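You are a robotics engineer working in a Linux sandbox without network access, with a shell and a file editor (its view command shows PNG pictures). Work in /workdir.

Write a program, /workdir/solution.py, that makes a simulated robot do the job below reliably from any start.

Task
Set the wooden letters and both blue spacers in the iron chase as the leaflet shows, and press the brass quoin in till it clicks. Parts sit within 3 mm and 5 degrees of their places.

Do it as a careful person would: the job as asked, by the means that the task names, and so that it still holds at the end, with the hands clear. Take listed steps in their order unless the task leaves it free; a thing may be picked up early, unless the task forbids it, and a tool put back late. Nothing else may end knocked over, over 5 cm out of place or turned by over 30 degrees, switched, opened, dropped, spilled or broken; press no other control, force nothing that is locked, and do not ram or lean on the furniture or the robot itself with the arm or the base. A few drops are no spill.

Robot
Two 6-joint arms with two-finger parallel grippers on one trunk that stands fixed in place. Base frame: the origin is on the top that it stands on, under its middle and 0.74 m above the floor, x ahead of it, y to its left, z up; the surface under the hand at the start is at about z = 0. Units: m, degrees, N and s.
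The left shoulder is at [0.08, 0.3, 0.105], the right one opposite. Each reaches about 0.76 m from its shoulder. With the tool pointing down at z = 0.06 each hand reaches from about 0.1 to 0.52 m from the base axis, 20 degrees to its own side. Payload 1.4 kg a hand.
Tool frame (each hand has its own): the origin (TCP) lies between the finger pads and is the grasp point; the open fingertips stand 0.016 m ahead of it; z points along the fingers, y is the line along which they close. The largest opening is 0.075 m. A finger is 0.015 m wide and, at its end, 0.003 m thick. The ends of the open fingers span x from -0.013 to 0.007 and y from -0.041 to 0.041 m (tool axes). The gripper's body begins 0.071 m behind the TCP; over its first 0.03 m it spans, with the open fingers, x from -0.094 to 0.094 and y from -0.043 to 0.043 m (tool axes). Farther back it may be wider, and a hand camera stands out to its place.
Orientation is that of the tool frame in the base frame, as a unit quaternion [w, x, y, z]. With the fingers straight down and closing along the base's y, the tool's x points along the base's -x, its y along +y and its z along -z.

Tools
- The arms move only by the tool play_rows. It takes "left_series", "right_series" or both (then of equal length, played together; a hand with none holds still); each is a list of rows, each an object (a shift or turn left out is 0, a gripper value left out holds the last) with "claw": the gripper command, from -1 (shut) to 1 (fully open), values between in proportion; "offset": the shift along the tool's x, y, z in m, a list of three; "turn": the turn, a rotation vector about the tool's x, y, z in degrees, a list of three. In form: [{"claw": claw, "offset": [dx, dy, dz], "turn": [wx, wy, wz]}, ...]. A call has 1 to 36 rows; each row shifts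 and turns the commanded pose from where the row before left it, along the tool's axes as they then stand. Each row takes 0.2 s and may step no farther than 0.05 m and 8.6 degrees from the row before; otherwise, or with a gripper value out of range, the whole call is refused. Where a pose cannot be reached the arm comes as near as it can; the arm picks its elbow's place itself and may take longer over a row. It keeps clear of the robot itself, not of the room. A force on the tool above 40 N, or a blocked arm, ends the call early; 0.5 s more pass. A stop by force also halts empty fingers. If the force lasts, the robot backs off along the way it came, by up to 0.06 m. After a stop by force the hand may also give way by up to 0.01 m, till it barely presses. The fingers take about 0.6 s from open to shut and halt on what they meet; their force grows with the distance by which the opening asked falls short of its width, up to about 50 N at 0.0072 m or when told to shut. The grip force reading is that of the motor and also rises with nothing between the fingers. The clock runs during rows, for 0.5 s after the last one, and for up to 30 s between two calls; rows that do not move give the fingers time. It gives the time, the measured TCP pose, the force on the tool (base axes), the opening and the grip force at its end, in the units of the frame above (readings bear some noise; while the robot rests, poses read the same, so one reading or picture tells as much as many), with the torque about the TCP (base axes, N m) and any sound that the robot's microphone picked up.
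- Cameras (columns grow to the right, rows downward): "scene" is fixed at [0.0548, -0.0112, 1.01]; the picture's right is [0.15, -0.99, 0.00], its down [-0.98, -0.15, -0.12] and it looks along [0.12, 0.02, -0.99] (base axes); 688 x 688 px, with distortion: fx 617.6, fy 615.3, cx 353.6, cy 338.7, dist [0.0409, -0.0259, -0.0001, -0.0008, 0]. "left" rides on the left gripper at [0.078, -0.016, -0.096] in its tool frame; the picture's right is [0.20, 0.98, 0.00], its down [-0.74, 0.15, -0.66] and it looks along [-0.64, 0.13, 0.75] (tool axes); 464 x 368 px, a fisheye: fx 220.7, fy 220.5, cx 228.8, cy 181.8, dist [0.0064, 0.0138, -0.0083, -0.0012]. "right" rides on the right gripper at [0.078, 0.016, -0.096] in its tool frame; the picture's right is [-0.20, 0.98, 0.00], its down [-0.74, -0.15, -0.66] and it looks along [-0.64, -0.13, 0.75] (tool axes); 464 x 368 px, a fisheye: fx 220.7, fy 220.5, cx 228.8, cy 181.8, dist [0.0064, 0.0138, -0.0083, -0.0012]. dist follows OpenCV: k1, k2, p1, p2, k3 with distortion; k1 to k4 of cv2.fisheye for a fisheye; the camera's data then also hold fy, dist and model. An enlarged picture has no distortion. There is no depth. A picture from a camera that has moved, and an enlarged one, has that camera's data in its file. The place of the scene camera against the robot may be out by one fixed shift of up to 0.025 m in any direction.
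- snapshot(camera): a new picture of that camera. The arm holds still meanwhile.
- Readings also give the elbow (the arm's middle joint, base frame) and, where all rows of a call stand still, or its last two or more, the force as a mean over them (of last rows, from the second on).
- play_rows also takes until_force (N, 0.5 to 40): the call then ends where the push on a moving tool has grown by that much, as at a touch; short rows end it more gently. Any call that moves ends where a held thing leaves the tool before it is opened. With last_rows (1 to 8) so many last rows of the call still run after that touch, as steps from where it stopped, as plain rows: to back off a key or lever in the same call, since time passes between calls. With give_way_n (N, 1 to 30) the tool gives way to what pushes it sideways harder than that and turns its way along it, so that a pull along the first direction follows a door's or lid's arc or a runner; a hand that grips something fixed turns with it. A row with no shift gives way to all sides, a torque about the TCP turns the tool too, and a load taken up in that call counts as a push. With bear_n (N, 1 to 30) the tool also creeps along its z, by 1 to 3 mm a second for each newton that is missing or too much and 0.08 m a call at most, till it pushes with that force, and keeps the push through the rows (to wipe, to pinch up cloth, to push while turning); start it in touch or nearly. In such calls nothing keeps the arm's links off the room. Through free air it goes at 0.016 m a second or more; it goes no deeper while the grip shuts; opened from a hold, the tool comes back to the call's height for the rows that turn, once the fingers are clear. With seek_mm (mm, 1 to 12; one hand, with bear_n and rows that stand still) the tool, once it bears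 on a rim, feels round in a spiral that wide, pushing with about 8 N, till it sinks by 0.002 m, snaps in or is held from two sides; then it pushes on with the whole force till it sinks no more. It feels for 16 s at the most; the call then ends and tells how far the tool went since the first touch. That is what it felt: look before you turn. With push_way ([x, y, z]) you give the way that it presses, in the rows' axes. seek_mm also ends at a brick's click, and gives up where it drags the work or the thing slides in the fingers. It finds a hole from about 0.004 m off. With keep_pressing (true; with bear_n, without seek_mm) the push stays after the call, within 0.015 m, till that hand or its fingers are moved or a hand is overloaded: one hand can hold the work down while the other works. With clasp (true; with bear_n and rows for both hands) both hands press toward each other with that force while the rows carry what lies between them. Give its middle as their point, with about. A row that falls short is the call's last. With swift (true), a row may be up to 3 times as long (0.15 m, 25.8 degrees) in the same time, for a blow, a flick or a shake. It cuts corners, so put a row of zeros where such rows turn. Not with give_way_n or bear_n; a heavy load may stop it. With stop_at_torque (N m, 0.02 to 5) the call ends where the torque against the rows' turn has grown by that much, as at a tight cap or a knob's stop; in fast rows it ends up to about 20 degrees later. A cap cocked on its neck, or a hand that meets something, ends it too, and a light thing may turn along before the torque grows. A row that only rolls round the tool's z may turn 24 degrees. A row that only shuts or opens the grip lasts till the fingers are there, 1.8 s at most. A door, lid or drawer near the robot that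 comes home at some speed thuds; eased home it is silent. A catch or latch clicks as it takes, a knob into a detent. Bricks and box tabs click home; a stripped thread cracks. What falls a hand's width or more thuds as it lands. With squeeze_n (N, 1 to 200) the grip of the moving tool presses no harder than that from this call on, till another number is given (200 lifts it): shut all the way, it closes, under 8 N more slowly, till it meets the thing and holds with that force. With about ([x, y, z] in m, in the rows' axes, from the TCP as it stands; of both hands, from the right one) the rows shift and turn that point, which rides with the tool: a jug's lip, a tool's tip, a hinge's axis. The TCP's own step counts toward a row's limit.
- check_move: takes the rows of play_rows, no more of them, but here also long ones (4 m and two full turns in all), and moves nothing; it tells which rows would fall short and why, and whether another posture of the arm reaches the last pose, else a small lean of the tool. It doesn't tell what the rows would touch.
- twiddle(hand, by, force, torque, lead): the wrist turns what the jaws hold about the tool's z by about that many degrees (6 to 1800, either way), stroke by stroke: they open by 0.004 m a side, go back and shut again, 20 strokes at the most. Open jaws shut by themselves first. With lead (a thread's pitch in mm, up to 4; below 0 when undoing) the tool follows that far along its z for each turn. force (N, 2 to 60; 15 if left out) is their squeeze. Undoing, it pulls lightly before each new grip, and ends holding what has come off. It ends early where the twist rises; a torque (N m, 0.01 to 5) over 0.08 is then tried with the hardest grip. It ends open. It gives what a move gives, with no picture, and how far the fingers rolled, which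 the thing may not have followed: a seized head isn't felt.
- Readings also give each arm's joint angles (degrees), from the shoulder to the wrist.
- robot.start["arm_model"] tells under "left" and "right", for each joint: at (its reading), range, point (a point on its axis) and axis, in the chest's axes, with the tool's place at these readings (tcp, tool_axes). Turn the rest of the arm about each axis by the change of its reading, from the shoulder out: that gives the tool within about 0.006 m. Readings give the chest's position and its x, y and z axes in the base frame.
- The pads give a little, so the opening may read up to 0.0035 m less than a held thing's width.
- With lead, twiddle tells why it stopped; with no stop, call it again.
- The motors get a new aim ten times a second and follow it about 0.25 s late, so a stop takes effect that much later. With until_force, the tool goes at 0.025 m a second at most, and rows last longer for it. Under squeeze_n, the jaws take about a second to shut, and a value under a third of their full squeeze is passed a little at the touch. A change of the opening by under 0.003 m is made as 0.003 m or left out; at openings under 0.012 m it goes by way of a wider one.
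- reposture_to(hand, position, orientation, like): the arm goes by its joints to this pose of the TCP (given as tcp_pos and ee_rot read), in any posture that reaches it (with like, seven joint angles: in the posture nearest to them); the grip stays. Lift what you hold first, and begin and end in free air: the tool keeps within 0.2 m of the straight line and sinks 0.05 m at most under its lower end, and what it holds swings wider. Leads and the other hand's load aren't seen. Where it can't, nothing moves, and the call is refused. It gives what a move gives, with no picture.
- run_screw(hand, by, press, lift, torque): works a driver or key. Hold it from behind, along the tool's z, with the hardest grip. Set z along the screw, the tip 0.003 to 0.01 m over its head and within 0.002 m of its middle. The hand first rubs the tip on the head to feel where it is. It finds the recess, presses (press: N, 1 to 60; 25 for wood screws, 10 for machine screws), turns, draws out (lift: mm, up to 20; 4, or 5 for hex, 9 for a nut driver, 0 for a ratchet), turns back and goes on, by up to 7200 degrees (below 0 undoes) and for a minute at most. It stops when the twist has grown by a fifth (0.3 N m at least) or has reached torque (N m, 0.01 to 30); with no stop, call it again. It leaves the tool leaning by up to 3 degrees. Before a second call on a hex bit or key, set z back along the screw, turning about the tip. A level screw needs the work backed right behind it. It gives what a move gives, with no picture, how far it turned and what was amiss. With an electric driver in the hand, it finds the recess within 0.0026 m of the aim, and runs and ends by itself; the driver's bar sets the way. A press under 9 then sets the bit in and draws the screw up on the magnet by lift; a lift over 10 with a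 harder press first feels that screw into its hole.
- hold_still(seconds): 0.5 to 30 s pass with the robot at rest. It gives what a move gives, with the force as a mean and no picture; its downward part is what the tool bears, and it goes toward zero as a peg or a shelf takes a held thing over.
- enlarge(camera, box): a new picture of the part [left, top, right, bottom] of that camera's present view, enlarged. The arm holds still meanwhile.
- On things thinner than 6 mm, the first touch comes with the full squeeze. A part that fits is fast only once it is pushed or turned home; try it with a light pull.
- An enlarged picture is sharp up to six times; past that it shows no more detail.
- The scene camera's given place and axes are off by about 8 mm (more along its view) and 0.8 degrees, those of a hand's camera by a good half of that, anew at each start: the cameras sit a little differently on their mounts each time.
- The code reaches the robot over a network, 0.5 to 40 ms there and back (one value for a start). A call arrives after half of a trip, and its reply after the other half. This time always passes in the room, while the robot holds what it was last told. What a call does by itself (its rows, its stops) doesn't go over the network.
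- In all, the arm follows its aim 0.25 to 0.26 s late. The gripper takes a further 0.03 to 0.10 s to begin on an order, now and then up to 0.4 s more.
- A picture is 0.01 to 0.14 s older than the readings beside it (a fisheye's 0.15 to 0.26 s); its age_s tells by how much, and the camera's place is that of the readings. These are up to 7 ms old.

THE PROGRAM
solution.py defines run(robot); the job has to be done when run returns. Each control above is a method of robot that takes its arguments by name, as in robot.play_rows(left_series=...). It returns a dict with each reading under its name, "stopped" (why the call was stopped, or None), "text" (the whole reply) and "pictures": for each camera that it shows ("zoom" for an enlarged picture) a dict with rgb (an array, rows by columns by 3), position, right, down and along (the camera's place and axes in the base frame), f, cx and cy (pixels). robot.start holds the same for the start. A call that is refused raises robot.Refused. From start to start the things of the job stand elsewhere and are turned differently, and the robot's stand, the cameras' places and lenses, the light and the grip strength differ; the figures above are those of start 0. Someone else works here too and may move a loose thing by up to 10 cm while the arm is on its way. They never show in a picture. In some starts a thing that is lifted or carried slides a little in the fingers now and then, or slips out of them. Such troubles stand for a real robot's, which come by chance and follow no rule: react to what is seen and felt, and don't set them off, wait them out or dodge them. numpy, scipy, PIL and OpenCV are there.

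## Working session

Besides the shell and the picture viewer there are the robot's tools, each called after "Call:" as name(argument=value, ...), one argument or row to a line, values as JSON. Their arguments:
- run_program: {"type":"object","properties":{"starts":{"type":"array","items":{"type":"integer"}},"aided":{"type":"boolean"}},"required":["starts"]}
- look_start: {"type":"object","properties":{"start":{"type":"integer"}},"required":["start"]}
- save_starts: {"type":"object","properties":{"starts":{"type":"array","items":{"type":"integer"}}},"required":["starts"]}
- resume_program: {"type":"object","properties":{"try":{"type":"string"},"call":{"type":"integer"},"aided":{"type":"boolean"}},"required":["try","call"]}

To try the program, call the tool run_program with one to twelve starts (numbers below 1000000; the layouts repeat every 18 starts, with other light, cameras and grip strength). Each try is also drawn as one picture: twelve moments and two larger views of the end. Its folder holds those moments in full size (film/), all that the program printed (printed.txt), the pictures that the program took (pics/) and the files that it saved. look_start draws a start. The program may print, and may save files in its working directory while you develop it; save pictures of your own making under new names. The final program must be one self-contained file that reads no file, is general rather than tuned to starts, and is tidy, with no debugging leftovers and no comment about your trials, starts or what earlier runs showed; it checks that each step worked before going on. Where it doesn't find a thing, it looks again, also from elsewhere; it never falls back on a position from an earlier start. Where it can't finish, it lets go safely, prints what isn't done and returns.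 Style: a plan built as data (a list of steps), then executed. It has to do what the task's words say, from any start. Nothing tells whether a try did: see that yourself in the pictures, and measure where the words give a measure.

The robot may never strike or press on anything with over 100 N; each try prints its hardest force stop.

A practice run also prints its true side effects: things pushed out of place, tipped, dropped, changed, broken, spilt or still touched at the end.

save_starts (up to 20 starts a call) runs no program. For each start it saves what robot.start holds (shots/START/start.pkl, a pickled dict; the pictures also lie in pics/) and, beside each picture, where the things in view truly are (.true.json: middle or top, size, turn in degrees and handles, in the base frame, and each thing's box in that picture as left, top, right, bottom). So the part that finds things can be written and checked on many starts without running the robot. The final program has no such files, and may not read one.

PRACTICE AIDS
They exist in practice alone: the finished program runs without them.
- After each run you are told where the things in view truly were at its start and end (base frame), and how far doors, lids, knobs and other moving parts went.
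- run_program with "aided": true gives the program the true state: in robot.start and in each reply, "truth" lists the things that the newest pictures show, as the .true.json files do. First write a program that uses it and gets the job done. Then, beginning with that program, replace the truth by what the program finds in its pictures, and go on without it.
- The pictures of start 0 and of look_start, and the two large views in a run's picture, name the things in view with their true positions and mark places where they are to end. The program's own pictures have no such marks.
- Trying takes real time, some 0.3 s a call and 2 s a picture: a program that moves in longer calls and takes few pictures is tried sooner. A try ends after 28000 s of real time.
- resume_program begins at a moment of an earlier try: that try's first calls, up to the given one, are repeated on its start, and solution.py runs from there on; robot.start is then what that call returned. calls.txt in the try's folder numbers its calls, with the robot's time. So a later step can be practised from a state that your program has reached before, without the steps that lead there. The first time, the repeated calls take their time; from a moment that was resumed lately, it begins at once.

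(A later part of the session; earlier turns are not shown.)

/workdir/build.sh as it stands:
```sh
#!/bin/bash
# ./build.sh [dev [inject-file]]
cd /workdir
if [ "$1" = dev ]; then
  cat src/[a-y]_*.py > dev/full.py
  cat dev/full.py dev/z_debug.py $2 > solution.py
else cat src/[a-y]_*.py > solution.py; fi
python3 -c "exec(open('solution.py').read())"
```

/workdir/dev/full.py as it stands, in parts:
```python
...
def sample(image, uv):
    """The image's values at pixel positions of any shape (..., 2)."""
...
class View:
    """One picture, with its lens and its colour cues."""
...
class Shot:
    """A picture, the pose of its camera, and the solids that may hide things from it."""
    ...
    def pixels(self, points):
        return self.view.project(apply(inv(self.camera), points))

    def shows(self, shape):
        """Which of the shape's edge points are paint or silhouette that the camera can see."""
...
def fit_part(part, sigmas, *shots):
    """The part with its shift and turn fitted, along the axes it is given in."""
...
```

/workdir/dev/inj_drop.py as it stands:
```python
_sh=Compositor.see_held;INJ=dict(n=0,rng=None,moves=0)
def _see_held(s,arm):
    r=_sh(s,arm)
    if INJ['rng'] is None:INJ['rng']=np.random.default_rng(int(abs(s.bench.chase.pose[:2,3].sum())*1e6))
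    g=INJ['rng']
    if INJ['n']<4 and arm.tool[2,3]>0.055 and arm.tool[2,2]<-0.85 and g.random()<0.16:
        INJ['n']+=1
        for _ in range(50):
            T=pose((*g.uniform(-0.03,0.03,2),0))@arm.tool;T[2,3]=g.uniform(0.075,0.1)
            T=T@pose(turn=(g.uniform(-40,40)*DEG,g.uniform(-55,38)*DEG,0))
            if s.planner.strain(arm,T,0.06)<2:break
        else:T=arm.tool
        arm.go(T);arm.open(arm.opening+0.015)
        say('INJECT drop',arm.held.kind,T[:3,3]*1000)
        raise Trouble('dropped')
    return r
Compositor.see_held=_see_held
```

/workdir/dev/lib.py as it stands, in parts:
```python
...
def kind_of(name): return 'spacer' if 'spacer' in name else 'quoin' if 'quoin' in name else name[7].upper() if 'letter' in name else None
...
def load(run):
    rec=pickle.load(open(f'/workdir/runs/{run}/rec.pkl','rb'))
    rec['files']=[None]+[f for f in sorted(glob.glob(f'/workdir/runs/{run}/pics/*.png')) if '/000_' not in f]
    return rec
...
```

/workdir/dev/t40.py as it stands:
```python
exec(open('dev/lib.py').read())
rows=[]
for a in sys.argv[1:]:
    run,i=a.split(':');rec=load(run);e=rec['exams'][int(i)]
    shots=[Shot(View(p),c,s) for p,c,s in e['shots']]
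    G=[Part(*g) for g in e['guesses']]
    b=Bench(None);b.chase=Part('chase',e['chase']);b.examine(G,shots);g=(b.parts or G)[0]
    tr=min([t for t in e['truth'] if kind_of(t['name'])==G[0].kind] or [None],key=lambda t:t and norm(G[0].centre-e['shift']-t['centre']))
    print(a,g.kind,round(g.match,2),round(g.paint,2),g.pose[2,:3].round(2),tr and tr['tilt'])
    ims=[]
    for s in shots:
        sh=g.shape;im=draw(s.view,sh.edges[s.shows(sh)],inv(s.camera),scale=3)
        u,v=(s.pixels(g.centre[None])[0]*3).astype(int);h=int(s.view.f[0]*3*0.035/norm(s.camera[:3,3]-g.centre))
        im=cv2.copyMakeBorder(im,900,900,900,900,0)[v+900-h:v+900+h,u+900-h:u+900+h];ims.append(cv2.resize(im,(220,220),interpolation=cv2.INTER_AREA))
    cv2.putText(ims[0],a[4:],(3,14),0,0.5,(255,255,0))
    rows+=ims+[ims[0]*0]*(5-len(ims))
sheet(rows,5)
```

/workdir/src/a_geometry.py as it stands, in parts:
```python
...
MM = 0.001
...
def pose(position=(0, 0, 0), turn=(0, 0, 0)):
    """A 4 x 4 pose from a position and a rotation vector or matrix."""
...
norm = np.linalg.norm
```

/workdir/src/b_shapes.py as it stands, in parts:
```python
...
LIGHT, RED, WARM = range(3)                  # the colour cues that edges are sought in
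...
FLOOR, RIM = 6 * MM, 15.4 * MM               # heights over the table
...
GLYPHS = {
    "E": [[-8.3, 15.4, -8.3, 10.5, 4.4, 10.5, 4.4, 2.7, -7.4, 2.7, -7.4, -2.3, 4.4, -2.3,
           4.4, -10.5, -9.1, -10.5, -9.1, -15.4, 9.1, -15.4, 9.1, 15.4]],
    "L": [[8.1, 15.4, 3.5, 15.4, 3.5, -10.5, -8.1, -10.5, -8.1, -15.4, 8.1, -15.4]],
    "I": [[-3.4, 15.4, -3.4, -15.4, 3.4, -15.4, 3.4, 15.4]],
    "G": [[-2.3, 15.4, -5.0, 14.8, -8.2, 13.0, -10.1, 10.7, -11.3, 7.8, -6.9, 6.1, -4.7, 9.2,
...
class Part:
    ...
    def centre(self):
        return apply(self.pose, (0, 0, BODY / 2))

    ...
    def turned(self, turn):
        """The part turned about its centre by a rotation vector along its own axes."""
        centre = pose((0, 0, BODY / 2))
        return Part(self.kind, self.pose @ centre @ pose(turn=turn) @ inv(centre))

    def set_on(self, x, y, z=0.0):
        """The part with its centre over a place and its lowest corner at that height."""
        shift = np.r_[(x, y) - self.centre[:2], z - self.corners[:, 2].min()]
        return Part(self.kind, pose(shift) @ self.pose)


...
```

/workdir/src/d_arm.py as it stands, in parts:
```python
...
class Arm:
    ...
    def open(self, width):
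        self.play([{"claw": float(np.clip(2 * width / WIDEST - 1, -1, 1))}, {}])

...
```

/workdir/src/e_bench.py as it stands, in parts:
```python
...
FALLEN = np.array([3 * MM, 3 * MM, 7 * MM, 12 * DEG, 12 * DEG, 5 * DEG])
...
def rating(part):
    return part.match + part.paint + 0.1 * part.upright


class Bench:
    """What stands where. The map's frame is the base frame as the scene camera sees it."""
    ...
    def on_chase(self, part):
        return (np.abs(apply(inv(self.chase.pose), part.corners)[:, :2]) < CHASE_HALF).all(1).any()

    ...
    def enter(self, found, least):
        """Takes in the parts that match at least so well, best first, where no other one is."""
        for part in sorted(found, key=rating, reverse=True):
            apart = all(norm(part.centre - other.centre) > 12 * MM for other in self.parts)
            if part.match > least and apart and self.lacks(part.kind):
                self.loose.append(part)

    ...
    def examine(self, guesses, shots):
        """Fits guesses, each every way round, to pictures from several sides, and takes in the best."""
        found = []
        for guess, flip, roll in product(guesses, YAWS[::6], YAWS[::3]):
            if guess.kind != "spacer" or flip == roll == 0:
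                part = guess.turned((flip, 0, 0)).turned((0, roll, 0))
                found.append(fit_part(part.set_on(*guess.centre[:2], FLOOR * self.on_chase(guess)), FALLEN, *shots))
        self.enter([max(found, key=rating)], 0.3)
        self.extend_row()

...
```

View /workdir/pics/a.png

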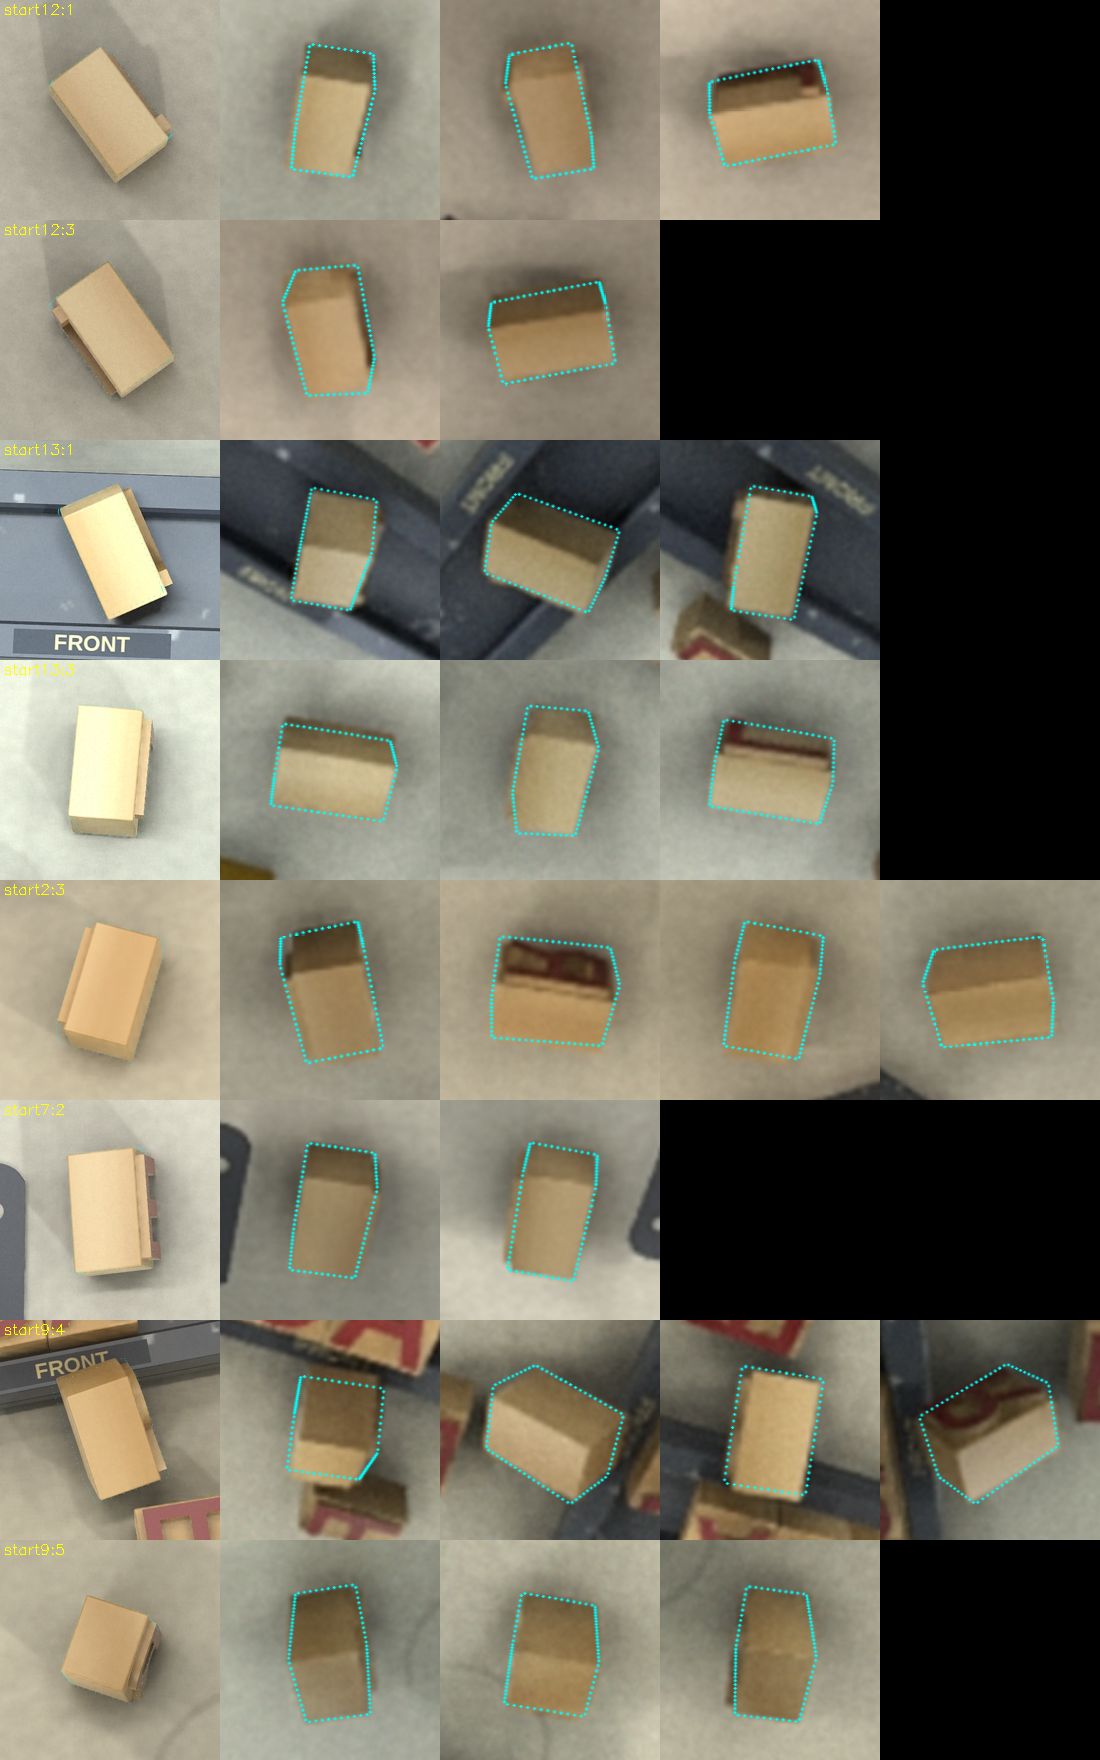

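```bash
cd /workdir && cat > dev/t41.py <<'EOF'
exec(open('dev/lib.py').read())
def inks(part, shots):
    shape, scores = part.shape, []
    for shot in shots:
        edges = shape.edges[shot.shows(shape)]
        if 10 < edges.painted.sum() < len(edges) - 5:
            red = sample(shot.view.cues, shot.pixels(edges.at - 2 * MM * edges.out))[:, RED]
            scores.append(red[edges.painted].mean() - np.median(red[~edges.painted]))
    return np.array(scores)
out=[]
for run in sys.argv[1:]:
    rec=load(run);last=None
    for i,e in enumerate(rec.get('exams',[])):
        G=[Part(*g) for g in e['guesses']]
        tr=min([t for t in e['truth'] if kind_of(t['name'])==G[0].kind] or [None],key=lambda t:t and norm(G[0].centre-e['shift']-t['centre']))
        if last is not None and norm(G[0].centre-last)<0.012 and tr and tr['centre']==lt:continue
        last=G[0].centre;lt=tr and tr['centre']
        shots=[Shot(View(p),c,s) for p,c,s in e['shots']]
        b=Bench(None);b.chase=Part('chase',e['chase']);found=[]
        for g,flip,k in product(G,(0,np.pi),range(4)):
            p=g.turned((flip,0,0)).turned((0,k*np.pi/2,0)).set_on(*g.centre[:2],FLOOR*b.on_chase(g))
            p=fit_part(p,FALLEN,*shots);found.append((p.kind,p.pose,p.match,p.paint,inks(p,shots)))
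        out.append((run,i,tr,e['shift'],found))
pickle.dump(out,open('/tmp/exams_%s.pkl'%sys.argv[1],'wb'))
EOF
export OMP_NUM_THREADS=1; (python3 dev/t41.py 026_start12 026_start13 026_start7 & python3 dev/t41.py 026_start2 026_start5 026_start9; wait)
cat > dev/t42.py <<'EOF'
exec(open('dev/lib.py').read())
for f in sorted(glob.glob('/tmp/exams_*.pkl')):
  for run,i,tr,shift,found in pickle.load(open(f,'rb')):
    def new(x):
        return x[2]+0.1*x[1][2,2]+(0.4*np.clip((x[4]-0.06)/0.12,-1,1).mean() if len(x[4]) else 0)+0.5*x[3]
    print(run,i,'tilt',tr and tr['tilt'])
    old=max(found,key=lambda x:rating(Part(*x[:4])))
    for x in [old]+sorted(found,key=new,reverse=True)[:2]:
        p=Part(*x[:4]);print('    ',p.kind,round(new(x),2),'m',round(p.match,2),'p',round(p.paint,2),x[4].round(2),'z',p.pose[:3,2].round(1),'y',p.pose[:3,1].round(1),tr and round(norm(p.middle-shift-tr['centre'])*1000,1))
EOF
python3 dev/t42.py
```

```text
026_start12 0 tilt 87
     L 0.91 m 0.46 p 0.07 [0.74 0.63] z [-0.2 -1.   0.1] y [ 0.9 -0.2 -0.3] 0.6
     L 0.91 m 0.46 p 0.07 [0.74 0.63] z [-0.2 -1.   0.1] y [ 0.9 -0.2 -0.3] 0.6
     L 0.54 m 0.35 p -0.28 [0.39 0.09 0.45] z [-0.1 -0.9  0.4] y [ 1.  -0.2 -0.2] 1.8
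026_start12 1 tilt 90
     L 0.71 m 0.71 p 0.0 [] z [-0.9  0.5  0. ] y [-0.5 -0.9 -0.1] 1.2
     L 1.07 m 0.68 p -0.01 [0.2] z [ 0.9 -0.5 -0. ] y [0.5 0.9 0.1] 2.2
     L 1.06 m 0.66 p 0.0 [0.22] z [ 0.9 -0.5 -0.1] y [ 0.5  0.9 -0. ] 1.5
026_start12 2 tilt 180
     L 0.81 m 0.91 p 0.0 [] z [-0. -0. -1.] y [ 0.8  0.6 -0. ] 0.3
     L 0.81 m 0.91 p 0.0 [] z [-0. -0. -1.] y [ 0.8  0.6 -0. ] 0.3
     L 0.81 m 0.91 p 0.0 [] z [-0. -0. -1.] y [-0.8 -0.6  0. ] 0.3
026_start12 3 tilt 90
     L 0.77 m 0.75 p 0.0 [] z [-0.9  0.5  0.2] y [-0.5 -0.9 -0.1] 0.8
     L 0.77 m 0.75 p 0.0 [] z [-0.9  0.5  0.2] y [-0.5 -0.9 -0.1] 0.8
     L 0.77 m 0.75 p 0.0 [] z [-0.9  0.5  0.2] y [0.5 0.9 0.1] 0.8
026_start12 4 tilt 90
     A 1.3 m 0.74 p 0.33 [0.33] z [-1.   0.2 -0. ] y [0.2 1.  0. ] 1.4
     A 1.3 m 0.74 p 0.33 [0.33] z [-1.   0.2 -0. ] y [0.2 1.  0. ] 1.4
     A 1.3 m 0.74 p 0.32 [0.33] z [-1.   0.2 -0. ] y [0.2 1.  0. ] 1.4
026_start12 5 tilt 90
     A 0.28 m 0.24 p 0.0 [] z [-0.  -0.9  0.4] y [1.  0.  0.1] 433.7
     A 0.28 m 0.24 p 0.0 [] z [-0.  -0.9  0.4] y [1.  0.  0.1] 433.7
     A 0.28 m 0.24 p 0.0 [] z [-0.  -0.9  0.4] y [-1.  -0.  -0.1] 433.8
026_start12 6 tilt 90
     A 1.11 m 0.65 p 0.13 [0.3] z [ 0.9 -0.5 -0.1] y [-0.5 -0.9 -0. ] 1.2
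     A 1.11 m 0.65 p 0.13 [0.3] z [ 0.9 -0.5 -0.1] y [-0.5 -0.9 -0. ] 1.2
     A 1.11 m 0.65 p 0.13 [0.3] z [ 0.9 -0.5 -0.1] y [-0.5 -0.9 -0. ] 1.2
026_start13 0 tilt 0
     L 1.43 m 0.72 p 0.41 [0.35 0.5  0.55] z [ 0. -0.  1.] y [ 0.9  0.4 -0. ] 0.9
     L 1.43 m 0.72 p 0.41 [0.35 0.5  0.55] z [ 0. -0.  1.] y [ 0.9  0.4 -0. ] 0.9
     L 1.42 m 0.71 p 0.41 [0.35 0.5  0.55] z [ 0. -0.  1.] y [ 0.9  0.4 -0. ] 0.9
026_start13 1 tilt 90
     L 0.53 m 0.53 p 0.0 [] z [ 0.4 -0.9  0. ] y [-0.9 -0.4 -0.3] 0.8
     L 0.53 m 0.53 p 0.0 [] z [ 0.4 -0.9  0. ] y [-0.9 -0.4 -0.3] 0.8
     L 0.53 m 0.52 p 0.0 [] z [ 0.4 -0.9  0. ] y [-0.9 -0.4 -0.3] 0.8
026_start13 2 tilt 95
     L 0.57 m 0.45 p 0.0 [0.11] z [ 0.   0.9 -0.3] y [-0.9  0.2  0.4] 1.6
     L 0.8 m 0.45 p 0.0 [0.18] z [ 0.1  0.9 -0.3] y [ 0.9 -0.2 -0.4] 1.6
     L 0.66 m 0.39 p -0.18 [0.24] z [ 0.1  0.9 -0.3] y [ 0.9 -0.2 -0.3] 2.9
026_start13 3 tilt 90
     L 0.56 m 0.65 p 0.0 [] z [-0.  -0.2 -1. ] y [-1.  0.  0.] 1.1
     L 0.85 m 0.6 p -0.34 [0.18] z [-0.  -1.   0.1] y [-1.  0.  0.] 1.0
     L 0.84 m 0.6 p -0.35 [0.18] z [-0.  -1.   0.1] y [-1.  0.  0.] 1.0
026_start7 0 tilt 95
     E 1.02 m 0.51 p 0.26 [0.53] z [ 0.3  0.9 -0.2] y [ 0.9 -0.3 -0.3] 1.9
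     E 1.02 m 0.51 p 0.26 [0.53] z [ 0.3  0.9 -0.2] y [ 0.9 -0.3 -0.3] 1.9
     E 0.97 m 0.47 p 0.23 [0.54] z [ 0.3  0.9 -0.2] y [ 0.9 -0.3 -0.3] 2.0
026_start7 1 tilt 90
     E 1.17 m 0.68 p 0.16 [0.27] z [ 0.1 -1.   0. ] y [-1.  -0.1  0. ] 0.5
     E 1.17 m 0.68 p 0.16 [0.27] z [ 0.1 -1.   0. ] y [-1.  -0.1  0. ] 0.5
     E 1.16 m 0.68 p 0.15 [0.27] z [ 0.1 -1.   0. ] y [-1.  -0.1  0. ] 0.5
026_start7 2 tilt 90
     E 0.61 m 0.71 p 0.0 [] z [ 0.  0. -1.] y [-1.  -0.1 -0. ] 2.4
     E 0.71 m 0.7 p 0.0 [] z [ 0.1 -1.   0. ] y [-1.  -0.1  0. ] 0.6
     E 0.71 m 0.7 p 0.0 [] z [ 0.1 -1.   0. ] y [-1.  -0.1  0. ] 0.6
026_start2 0 tilt 20
     A 1.44 m 0.74 p 0.41 [0.76 0.43 0.42 0.52 0.6 ] z [0.3 0.  0.9] y [ 0.8  0.5 -0.3] 1.1
     A 1.44 m 0.74 p 0.41 [0.76 0.43 0.42 0.52 0.6 ] z [0.3 0.  0.9] y [ 0.8  0.5 -0.3] 1.1
     A 1.44 m 0.74 p 0.41 [0.76 0.43 0.42 0.52 0.6 ] z [0.3 0.  0.9] y [ 0.8  0.5 -0.3] 1.1
026_start2 1 tilt 90
     A 1.22 m 0.61 p 0.42 [0.77] z [-0.9 -0.4 -0. ] y [ 0.  0. -1.] 1.5
     A 1.22 m 0.61 p 0.42 [0.77] z [-0.9 -0.4 -0. ] y [ 0.  0. -1.] 1.5
     A 0.66 m 0.45 p -0.39 [0.33 0.33] z [-0.9 -0.4  0. ] y [0. 0. 1.] 1.5
026_start2 2 tilt 154
     R 0.57 m 0.66 p 0.0 [] z [ 0.4  0.3 -0.9] y [ 0.7 -0.7  0.1] 2.1
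     R 0.57 m 0.66 p 0.0 [] z [ 0.4  0.3 -0.9] y [ 0.7 -0.7  0.1] 2.1
     R 0.52 m 0.61 p 0.0 [] z [ 0.4  0.3 -0.9] y [-0.7  0.7 -0.1] 1.8
026_start2 3 tilt 90
     R 0.49 m 0.59 p 0.0 [] z [-0.1  0.1 -1. ] y [-0.8  0.5  0.1] 4.0
     R 0.91 m 0.67 p -0.19 [0.17] z [ 0.5  0.8 -0.2] y [ 0.8 -0.6 -0. ] 1.7
     R 0.9 m 0.66 p -0.19 [0.17] z [ 0.5  0.8 -0.2] y [ 0.8 -0.6 -0. ] 1.8
026_start2 4 tilt 90
     F 1.17 m 0.59 p 0.37 [0.46] z [ 0.2 -1.  -0. ] y [ 1.   0.2 -0. ] 1.5
     F 1.17 m 0.59 p 0.37 [0.46] z [ 0.2 -1.  -0. ] y [ 1.   0.2 -0. ] 1.5
     F 1.16 m 0.58 p 0.35 [0.46] z [ 0.2 -1.  -0. ] y [ 1.   0.2 -0. ] 1.5
026_start5 0 tilt 180
     E 0.86 m 0.96 p 0.0 [] z [-0. -0. -1.] y [ 0.5  0.9 -0. ] 0.8
     E 0.86 m 0.96 p 0.0 [] z [-0. -0. -1.] y [ 0.5  0.9 -0. ] 0.8
     E 0.85 m 0.95 p 0.0 [] z [-0. -0. -1.] y [-0.5 -0.9  0. ] 0.8
026_start5 1 tilt 90
     E 1.4 m 0.79 p 0.43 [0.31] z [ 0.5 -0.8 -0. ] y [0. 0. 1.] 1.3
     E 1.4 m 0.79 p 0.43 [0.31] z [ 0.5 -0.8 -0. ] y [0. 0. 1.] 1.3
     E 1.2 m 0.73 p 0.14 [0.23] z [ 0.5 -0.8 -0. ] y [-0. -0. -1.] 1.3
026_start9 0 tilt 39
     G 1.51 m 0.79 p 0.48 [0.67 0.52 0.58 0.32] z [-0.4 -0.4  0.8] y [ 0.7 -0.7  0. ] 0.6
     G 1.51 m 0.79 p 0.48 [0.67 0.52 0.58 0.32] z [-0.4 -0.4  0.8] y [ 0.7 -0.7  0. ] 0.6
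     G 1.51 m 0.79 p 0.48 [0.67 0.52 0.58 0.32] z [-0.4 -0.4  0.8] y [ 0.7 -0.7  0. ] 0.6
026_start9 1 tilt 90
     A 1.38 m 0.78 p 0.39 [0.48] z [-0.8  0.5  0. ] y [-0. -0. -1.] 1.0
     A 1.38 m 0.78 p 0.39 [0.48] z [-0.8  0.5  0. ] y [-0. -0. -1.] 1.0
     A 0.94 m 0.7 p -0.32 [0.23] z [-0.8  0.5  0. ] y [ 0. -0.  1.] 1.4
026_start9 2 tilt 90
     A 1.38 m 0.8 p 0.35 [0.35] z [ 0.5  0.9 -0. ] y [ 0. -0. -1.] 0.8
     A 1.38 m 0.8 p 0.35 [0.35] z [ 0.5  0.9 -0. ] y [ 0. -0. -1.] 0.8
     A 0.87 m 0.7 p -0.38 [0.17] z [ 0.5  0.9 -0. ] y [-0.  0.  1.] 0.8
026_start9 3 tilt 30
     A 1.26 m 0.66 p 0.22 [0.71 0.26 0.66 0.22] z [-0.4 -0.   0.9] y [0.9 0.  0.4] 1.0
     A 1.26 m 0.66 p 0.22 [0.71 0.26 0.66 0.22] z [-0.4 -0.   0.9] y [0.9 0.  0.4] 1.0
     A 0.47 m 0.25 p -0.41 [0.35 0.14 0.33 0.14] z [-0.1 -0.   1. ] y [-1.  -0.  -0.1] 1.8
026_start9 4 tilt 90
     R 0.38 m 0.46 p 0.0 [] z [ 0.6  0.1 -0.8] y [0.8 0.1 0.6] 2.1
     R 0.67 m 0.33 p -0.13 [0.25] z [ 0.1 -1.   0. ] y [1.  0.1 0.2] 1.7
     R 0.66 m 0.33 p -0.14 [0.25] z [ 0.1 -1.   0. ] y [1.  0.1 0.2] 1.7
026_start9 5 tilt 90
     R 0.74 m 0.74 p 0.0 [] z [-0.5 -0.9  0. ] y [-0. -0. -1.] 2.3
     R 0.74 m 0.74 p 0.0 [] z [-0.5 -0.9  0. ] y [-0. -0. -1.] 2.3
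     R 0.74 m 0.74 p 0.0 [] z [-0.5 -0.9  0. ] y [0. 0. 1.] 2.3
026_start9 6 tilt 90
     R 1.3 m 0.74 p 0.32 [0.33] z [ 1.  0. -0.] y [0. 0. 1.] 1.1
     R 1.3 m 0.74 p 0.32 [0.33] z [ 1.  0. -0.] y [0. 0. 1.] 1.1
     R 0.8 m 0.56 p -0.3 [0.22] z [ 1.   0.  -0.1] y [-0.1  0.  -1. ] 1.3
```

```bash
cd /workdir && python3 - <<'EOF'
def sub(f,a,b):
    s=open(f).read();assert s.count(a)==1,(f,a,s.count(a));open(f,'w').write(s.replace(a,b))
sub('src/e_bench.py','''    return part.match + part.paint + 0.1 * part.upright
''','''    return part.match + part.paint + 0.1 * part.pose[2, 2]


def ink(part, shots):
    """Above 0 where a letter is redder than its block; this shows even where it is too dim for its edges to."""
    shape, excess = part.shape, []
    for shot in shots:
        edges = shape.edges[shot.shows(shape)]
        if part.kind in GLYPHS and 10 < edges.painted.sum() < len(edges) - 5:
            red = sample(shot.view.cues, shot.pixels(edges.at - 2 * MM * edges.out))[:, RED]
            excess.append(red[edges.painted].mean() - np.median(red[~edges.painted]))
    return np.clip(3 * np.array(excess) - 0.18, -0.4, 0.4).mean() if excess else 0
''')
sub('src/e_bench.py','self.enter([max(found, key=rating)], 0.3)','self.enter([max(found, key=lambda part: rating(part) + ink(part, shots))], 0.3)')
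EOF
./build.sh dev dev/inj_drop.py; OMP_NUM_THREADS=1 python3 dev/t40.py 026_start12:1 026_start13:3 026_start2:3 026_start7:2
```

```text
026_start12:1 L 0.68 -0.01 [-1.    0.07 -0.01] 90
026_start13:3 L 0.6 -0.34 [0.99 0.03 0.14] 90
026_start2:3 R 0.67 -0.19 [ 0.99 -0.   -0.16] 90
026_start7:2 E 0.7 0.0 [1.   0.02 0.03] 90
```

Call:
run_program(
  starts=[2,5,7,4,10,15],
  aided=true,
)

```text
start 2: the program ran to its end; ended at 1734 s after 966 calls; force stops 0; side effects: none; picture: runs/027_start2/film.png
truly, at the start (base frame, m): blue spacer middle [0.373, 0.196, 0.01], turned -157.0 degrees; letter e block middle [0.387, 0.138, 0.012], turned 46.0 degrees; letter l block middle [0.357, -0.338, 0.012], turned 175.0 degrees; letter i block middle [0.387, -0.158, 0.012], turned -57.0 degrees; letter g block middle [0.208, 0.218, 0.012], turned 66.0 degrees; letter a block middle [0.174, -0.021, 0.012], turned 54.0 degrees; letter r block middle [0.24, -0.28, 0.012], turned -79.0 degrees; letter f block middle [0.371, 0.046, 0.012], turned 168.0 degrees; blue spacer middle [0.364, -0.06, 0.01], turned 146.0 degrees; spring quoin middle [0.264, -0.206, 0.01], turned -73.0 degrees; paper fence middle [0.427, 0.31, 0.008], turned -90.0 degrees; thumb nut middle [0.342, 0.305, 0.008], turned -90.0 degrees; bearing block middle [0.348, 0.37, 0.018], turned -88.0 degrees; bearing cap middle [0.442, 0.37, 0.008], turned -93.0 degrees; bearing block middle [0.348, 0.43, 0.018], turned -88.0 degrees; thumb nut middle [0.257, 0.305, 0.008], turned -90.0 degrees
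truly, at the end (base frame, m): blue spacer middle [0.277, 0.078, 0.016], turned 90.0 degrees; letter e block middle [0.277, 0.056, 0.018], turned -90.0 degrees; letter l block middle [0.277, 0.036, 0.018], turned -90.0 degrees; letter i block middle [0.277, 0.02, 0.018], turned -90.0 degrees; letter g block middle [0.277, 0.0, 0.018], turned -90.0 degrees; letter a block middle [0.277, -0.028, 0.018], turned -90.0 degrees; letter r block middle [0.277, -0.055, 0.018], turned -90.0 degrees; letter f block middle [0.277, -0.076, 0.018], turned -90.0 degrees; blue spacer middle [0.277, -0.096, 0.016], turned 90.0 degrees; spring quoin middle [0.277, -0.119, 0.016], turned 90.0 degrees; bearing block middle [0.256, 0.43, 0.018], turned -92.0 degrees; bearing block middle [0.256, 0.37, 0.018], turned -92.0 degrees; bearing block middle [0.348, 0.43, 0.018], turned -88.0 degrees; bearing block middle [0.348, 0.37, 0.018], turned -88.0 degrees; thumb nut middle [0.257, 0.305, 0.008], turned -90.0 degrees; bearing cap middle [0.442, 0.43, 0.008], turned -93.0 degrees
set the A in place 6: dropped
set the A in place 6: dropped
set the R in place 7: dropped
set the F in place 8: dropped
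set the quoin in place 10: the right arm stopped: stopped in row 8 (right hand): the held thing left the tool; the commanded pose is now the measured one
Done.

start 5: the program ran to its end; ended at 1356 s after 830 calls; force stops 0; side effects: none; picture: runs/027_start5/film.png
truly, at the start (base frame, m): blue spacer middle [0.135, 0.197, 0.01], turned 162.0 degrees; letter e block middle [0.302, 0.343, 0.012], turned 100.0 degrees; letter l block middle [0.326, -0.164, 0.012], turned 140.0 degrees; letter i block middle [0.348, 0.129, 0.012], turned -50.0 degrees; letter g block middle [0.182, 0.112, 0.012], turned -62.0 degrees; letter a block middle [0.187, 0.195, 0.012], turned 15.0 degrees; letter r block middle [0.159, 0.031, 0.012], turned 92.0 degrees; letter f block middle [0.403, 0.402, 0.012], turned -119.0 degrees; blue spacer middle [0.373, -0.017, 0.01], turned 17.0 degrees; spring quoin middle [0.295, -0.042, 0.01], turned 82.0 degrees; paper fence middle [0.427, 0.46, 0.008], turned -90.0 degrees; thumb nut middle [0.342, 0.455, 0.008], turned -90.0 degrees; leaflet middle [0.583, 0.167, 0.133], turned -84.0 degrees; thumb nut middle [0.257, 0.455, 0.008], turned -90.0 degrees; bearing block middle [0.348, 0.52, 0.018], turned -88.0 degrees; bearing cap middle [0.442, 0.52, 0.008], turned -93.0 degrees
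truly, at the end (base frame, m): blue spacer middle [0.277, 0.054, 0.016], turned 90.0 degrees; letter e block middle [0.277, 0.206, 0.018], turned -90.0 degrees; letter l block middle [0.277, 0.186, 0.018], turned -90.0 degrees; letter i block middle [0.277, 0.17, 0.018], turned -90.0 degrees; letter g block middle [0.277, 0.15, 0.018], turned -90.0 degrees; letter a block middle [0.277, 0.122, 0.018], turned -90.0 degrees; letter r block middle [0.277, 0.095, 0.018], turned -90.0 degrees; letter f block middle [0.277, 0.074, 0.018], turned -90.0 degrees; blue spacer middle [0.277, 0.228, 0.016], turned -90.0 degrees; spring quoin middle [0.277, 0.031, 0.017], turned 90.0 degrees; bearing block middle [0.256, 0.58, 0.018], turned -92.0 degrees; bearing block middle [0.256, 0.52, 0.018], turned -92.0 degrees; thumb nut middle [0.257, 0.455, 0.008], turned -90.0 degrees; bearing block middle [0.348, 0.58, 0.018], turned -88.0 degrees; bearing block middle [0.348, 0.52, 0.018], turned -88.0 degrees; thumb nut middle [0.342, 0.455, 0.008], turned -90.0 degrees
set the E in place 2: dropped
set the E in place 2: dropped
set the L in place 3: dropped
set the G in place 5: dropped
set the F in place 8: the F is not where it was
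set the quoin in place 10: the right arm stopped: stopped in row 8 (right hand): the held thing left the tool; the commanded pose is now the measured one
set the quoin in place 10: the quoin is not where it was
set the quoin in place 10: the left hand did not get to its place
press the quoin in: the left hand did not get to its place
press the quoin in: the left hand did not get to its place
press the quoin in: the left hand did not get to its place
Not done: press the quoin in

start 7: the program ran to its end; ended at 415 s after 270 calls; force stops 0; side effects: none; picture: runs/027_start7/film.png
truly, at the start (base frame, m): blue spacer middle [0.302, 0.012, 0.01], turned -76.0 degrees; letter e block middle [0.276, 0.255, 0.012], turned -119.0 degrees; letter l block middle [0.273, -0.299, 0.012], turned -76.0 degrees; letter i block middle [0.335, 0.341, 0.012], turned 131.0 degrees; letter g block middle [0.396, 0.244, 0.012], turned 114.0 degrees; letter a block middle [0.343, -0.182, 0.012], turned 48.0 degrees; letter r block middle [0.353, 0.157, 0.012], turned -6.0 degrees; letter f block middle [0.389, 0.071, 0.012], turned 158.0 degrees; blue spacer middle [0.361, 0.017, 0.01], turned 116.0 degrees; spring quoin middle [0.288, -0.108, 0.01], turned -111.0 degrees; paper fence middle [0.377, 0.41, 0.008], turned -90.0 degrees; thumb nut middle [0.292, 0.405, 0.008], turned -90.0 degrees; bearing cap middle [0.392, 0.47, 0.008], turned -93.0 degrees; bearing block middle [0.298, 0.47, 0.018], turned -88.0 degrees; thumb nut middle [0.207, 0.405, 0.008], turned -90.0 degrees; bearing cap middle [0.392, 0.53, 0.008], turned -93.0 degrees
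truly, at the end (base frame, m): blue spacer middle [0.302, 0.012, 0.01], turned -76.0 degrees; letter e block middle [0.227, 0.156, 0.018], turned -90.0 degrees; letter l block middle [0.227, 0.135, 0.018], turned -90.0 degrees; letter i block middle [0.135, 0.128, 0.006], turned 127.0 degrees; letter g block middle [0.396, 0.244, 0.012], turned 114.0 degrees; letter a block middle [0.343, -0.182, 0.012], turned 48.0 degrees; letter r block middle [0.353, 0.157, 0.012], turned -6.0 degrees; letter f block middle [0.389, 0.071, 0.012], turned 158.0 degrees; blue spacer middle [0.227, 0.178, 0.016], turned 90.0 degrees; spring quoin middle [0.288, -0.108, 0.01], turned -111.0 degrees; bearing block middle [0.206, 0.47, 0.018], turned -92.0 degrees; bearing block middle [0.298, 0.47, 0.018], turned -88.0 degrees; thumb nut middle [0.207, 0.405, 0.008], turned -90.0 degrees; thumb nut middle [0.292, 0.405, 0.008], turned -90.0 degrees; bearing cap middle [0.392, 0.53, 0.008], turned -93.0 degrees; bearing cap middle [0.392, 0.47, 0.008], turned -93.0 degrees
set the L in place 3: dropped
set the I in place 4: dropped
set the I in place 4: dropped
set the I in place 4: no grip was found on the I
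set the I in place 4: no grip was found on the I
set the I in place 4: no grip was found on the I
set the I in place 4: no grip was found on the I
set the I in place 4: no grip was found on the I
set the I in place 4: no grip was found on the I
set the I in place 4: no grip was found on the I
set the I in place 4: no grip was found on the I
set the I in place 4: no grip was found on the I
set the I in place 4: no grip was found on the I
set the I in place 4: no grip was found on the I
set the I in place 4: no grip was found on the I
set the I in place 4: no grip was found on the I
Not done: set the I in place 4, set the G in place 5, set the A in place 6, set the R in place 7, set the F in place 8, set the spacer in place 9, set the quoin in place 10, press the quoin in

start 4: the program ran to its end; ended at 1615 s after 922 calls; force stops 0; side effects: none; picture: runs/027_start4/film.png
truly, at the start (base frame, m): blue spacer middle [0.309, -0.024, 0.01], turned 151.0 degrees; letter e block middle [0.454, 0.184, 0.012], turned 64.0 degrees; letter l block middle [0.13, 0.082, 0.012], turned -93.0 degrees; letter i block middle [0.123, -0.159, 0.012], turned 105.0 degrees; letter g block middle [0.296, 0.154, 0.012], turned -143.0 degrees; letter a block middle [0.201, -0.257, 0.012], turned 3.0 degrees; letter r block middle [0.306, -0.154, 0.012], turned -74.0 degrees; letter f block middle [0.104, 0.004, 0.012], turned -50.0 degrees; blue spacer middle [0.333, -0.233, 0.01], turned 62.0 degrees; spring quoin middle [0.377, -0.096, 0.01], turned -91.0 degrees; bearing cap middle [0.392, 0.32, 0.008], turned -93.0 degrees; paper fence middle [0.377, 0.26, 0.008], turned -90.0 degrees; bearing cap middle [0.392, 0.38, 0.008], turned -93.0 degrees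; bearing block middle [0.298, 0.32, 0.018], turned -88.0 degrees; thumb nut middle [0.292, 0.255, 0.008], turned -90.0 degrees; bearing block middle [0.298, 0.38, 0.018], turned -88.0 degrees
truly, at the end (base frame, m): blue spacer middle [0.227, 0.028, 0.016], turned 90.0 degrees; letter e block middle [0.227, 0.006, 0.018], turned -90.0 degrees; letter l block middle [0.227, -0.014, 0.018], turned -90.0 degrees; letter i block middle [0.227, -0.03, 0.018], turned -90.0 degrees; letter g block middle [0.227, -0.05, 0.018], turned -90.0 degrees; letter a block middle [0.227, -0.078, 0.018], turned -90.0 degrees; letter r block middle [0.227, -0.105, 0.018], turned -90.0 degrees; letter f block middle [0.227, -0.126, 0.018], turned -90.0 degrees; blue spacer middle [0.227, -0.147, 0.016], turned 90.0 degrees; spring quoin middle [0.227, -0.169, 0.016], turned -90.0 degrees; bearing block middle [0.206, 0.38, 0.018], turned -92.0 degrees; bearing block middle [0.298, 0.38, 0.018], turned -88.0 degrees; bearing block middle [0.206, 0.32, 0.018], turned -92.0 degrees; bearing block middle [0.298, 0.32, 0.018], turned -88.0 degrees; bearing cap middle [0.392, 0.38, 0.008], turned -93.0 degrees; thumb nut middle [0.207, 0.255, 0.008], turned -90.0 degrees
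set the spacer in place 1: dropped
set the E in place 2: dropped
set the E in place 2: the E is not where it was
set the E in place 2: the right hand did not get to its place
set the E in place 2: the left hand did not get to its place
set the E in place 2: the right hand did not get to its place
set the E in place 2: the E has shifted in the fingers
set the L in place 3: dropped
set the L in place 3: the L is not where it was
set the L in place 3: dropped
set the L in place 3: the L has shifted in the fingers
Done.

start 10: the program ran to its end; ended at 750 s after 436 calls; force stops 0; side effects: none; picture: runs/027_start10/film.png
truly, at the start (base frame, m): blue spacer middle [0.312, 0.128, 0.01], turned -25.0 degrees; letter e block middle [0.109, -0.062, 0.012], turned -56.0 degrees; letter l block middle [0.374, -0.214, 0.012], turned -173.0 degrees; letter i block middle [0.216, -0.201, 0.012], turned 148.0 degrees; letter g block middle [0.374, 0.215, 0.012], turned -51.0 degrees; letter a block middle [0.177, 0.15, 0.012], turned 10.0 degrees; letter r block middle [0.354, -0.071, 0.012], turned 154.0 degrees; letter f block middle [0.176, -0.081, 0.012], turned -155.0 degrees; blue spacer middle [0.282, -0.025, 0.01], turned 109.0 degrees; spring quoin middle [0.165, -0.201, 0.01], turned -134.0 degrees; paper fence middle [0.377, 0.31, 0.008], turned -90.0 degrees; bearing cap middle [0.392, 0.37, 0.008], turned -93.0 degrees; thumb nut middle [0.292, 0.305, 0.008], turned -90.0 degrees; bearing block middle [0.298, 0.37, 0.018], turned -88.0 degrees; bearing cap middle [0.392, 0.43, 0.008], turned -93.0 degrees; bearing block middle [0.298, 0.43, 0.018], turned -88.0 degrees
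truly, at the end (base frame, m): blue spacer middle [0.227, 0.078, 0.016], turned 90.0 degrees; letter e block middle [0.227, 0.056, 0.018], turned -90.0 degrees; letter l block middle [0.227, 0.035, 0.018], turned -91.0 degrees; letter i block middle [0.282, 0.039, 0.006], turned 154.0 degrees; letter g block middle [0.374, 0.215, 0.012], turned -51.0 degrees; letter a block middle [0.177, 0.15, 0.012], turned 10.0 degrees; letter r block middle [0.354, -0.071, 0.012], turned 154.0 degrees; letter f block middle [0.176, -0.081, 0.012], turned -155.0 degrees; blue spacer middle [0.282, -0.025, 0.01], turned 109.0 degrees; spring quoin middle [0.165, -0.201, 0.01], turned -134.0 degrees; bearing block middle [0.206, 0.43, 0.018], turned -92.0 degrees; bearing block middle [0.298, 0.43, 0.018], turned -88.0 degrees; bearing block middle [0.206, 0.37, 0.018], turned -92.0 degrees; bearing block middle [0.298, 0.37, 0.018], turned -88.0 degrees; bearing cap middle [0.392, 0.43, 0.008], turned -93.0 degrees; thumb nut middle [0.207, 0.305, 0.008], turned -90.0 degrees
set the spacer in place 1: dropped
set the L in place 3: dropped
set the L in place 3: dropped
set the L in place 3: the L is not where it was
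set the L in place 3: the L has shifted in the fingers
set the I in place 4: dropped
set the I in place 4: no grip was found on the I
set the I in place 4: no grip was found on the I
set the I in place 4: no grip was found on the I
set the I in place 4: no grip was found on the I
set the I in place 4: no grip was found on the I
set the I in place 4: no grip was found on the I
set the I in place 4: no grip was found on the I
set the I in place 4: no grip was found on the I
set the I in place 4: no grip was found on the I
set the I in place 4: no grip was found on the I
set the I in place 4: no grip was found on the I
set the I in place 4: no grip was found on the I
set the I in place 4: no grip was found on the I
set the I in place 4: no grip was found on the I
Not done: set the I in place 4, set the G in place 5, set the A in place 6, set the R in place 7, set the F in place 8, set the spacer in place 9, set the quoin in place 10, press the quoin in

start 15: the program ran to its end; ended at 930 s after 600 calls; force stops 0; side effects: none; picture: runs/027_start15/film.png
truly, at the start (base frame, m): blue spacer middle [0.113, 0.165, 0.01], turned -111.0 degrees; letter e block middle [0.183, 0.025, 0.012], turned -86.0 degrees; letter l block middle [0.378, -0.138, 0.012], turned 58.0 degrees; letter i block middle [0.366, 0.061, 0.012], turned 87.0 degrees; letter g block middle [0.217, 0.212, 0.012], turned 31.0 degrees; letter a block middle [0.408, 0.245, 0.012], turned -111.0 degrees; letter r block middle [0.422, 0.034, 0.012], turned -124.0 degrees; letter f block middle [0.352, 0.005, 0.012], turned -120.0 degrees; blue spacer middle [0.206, -0.106, 0.01], turned 56.0 degrees; spring quoin middle [0.261, -0.195, 0.01], turned 161.0 degrees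; paper fence middle [0.427, 0.36, 0.008], turned -90.0 degrees; thumb nut middle [0.342, 0.355, 0.008], turned -90.0 degrees; bearing block middle [0.348, 0.42, 0.018], turned -88.0 degrees; bearing cap middle [0.442, 0.42, 0.008], turned -93.0 degrees; thumb nut middle [0.257, 0.355, 0.008], turned -90.0 degrees; bearing block middle [0.256, 0.42, 0.018], turned -92.0 degrees
truly, at the end (base frame, m): blue spacer middle [0.277, -0.046, 0.016], turned -91.0 degrees; letter e block middle [0.277, 0.106, 0.018], turned -90.0 degrees; letter l block middle [0.277, 0.086, 0.018], turned -90.0 degrees; letter i block middle [0.277, 0.07, 0.018], turned 90.0 degrees; letter g block middle [0.277, 0.05, 0.018], turned -90.0 degrees; letter a block middle [0.277, 0.022, 0.018], turned -90.0 degrees; letter r block middle [0.277, -0.005, 0.018], turned -90.0 degrees; letter f block middle [0.277, -0.026, 0.018], turned -90.0 degrees; blue spacer middle [0.277, 0.128, 0.016], turned 90.0 degrees; spring quoin middle [0.277, -0.069, 0.016], turned -90.0 degrees; bearing block middle [0.256, 0.48, 0.018], turned -92.0 degrees; bearing block middle [0.256, 0.42, 0.018], turned -92.0 degrees; bearing block middle [0.348, 0.48, 0.018], turned -88.0 degrees; bearing block middle [0.348, 0.42, 0.018], turned -88.0 degrees; thumb nut middle [0.257, 0.355, 0.008], turned -90.0 degrees; thumb nut middle [0.342, 0.355, 0.008], turned -90.0 degrees
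set the spacer in place 1: dropped
set the spacer in place 1: dropped
set the spacer in place 1: dropped
set the spacer in place 1: dropped
Done.
```

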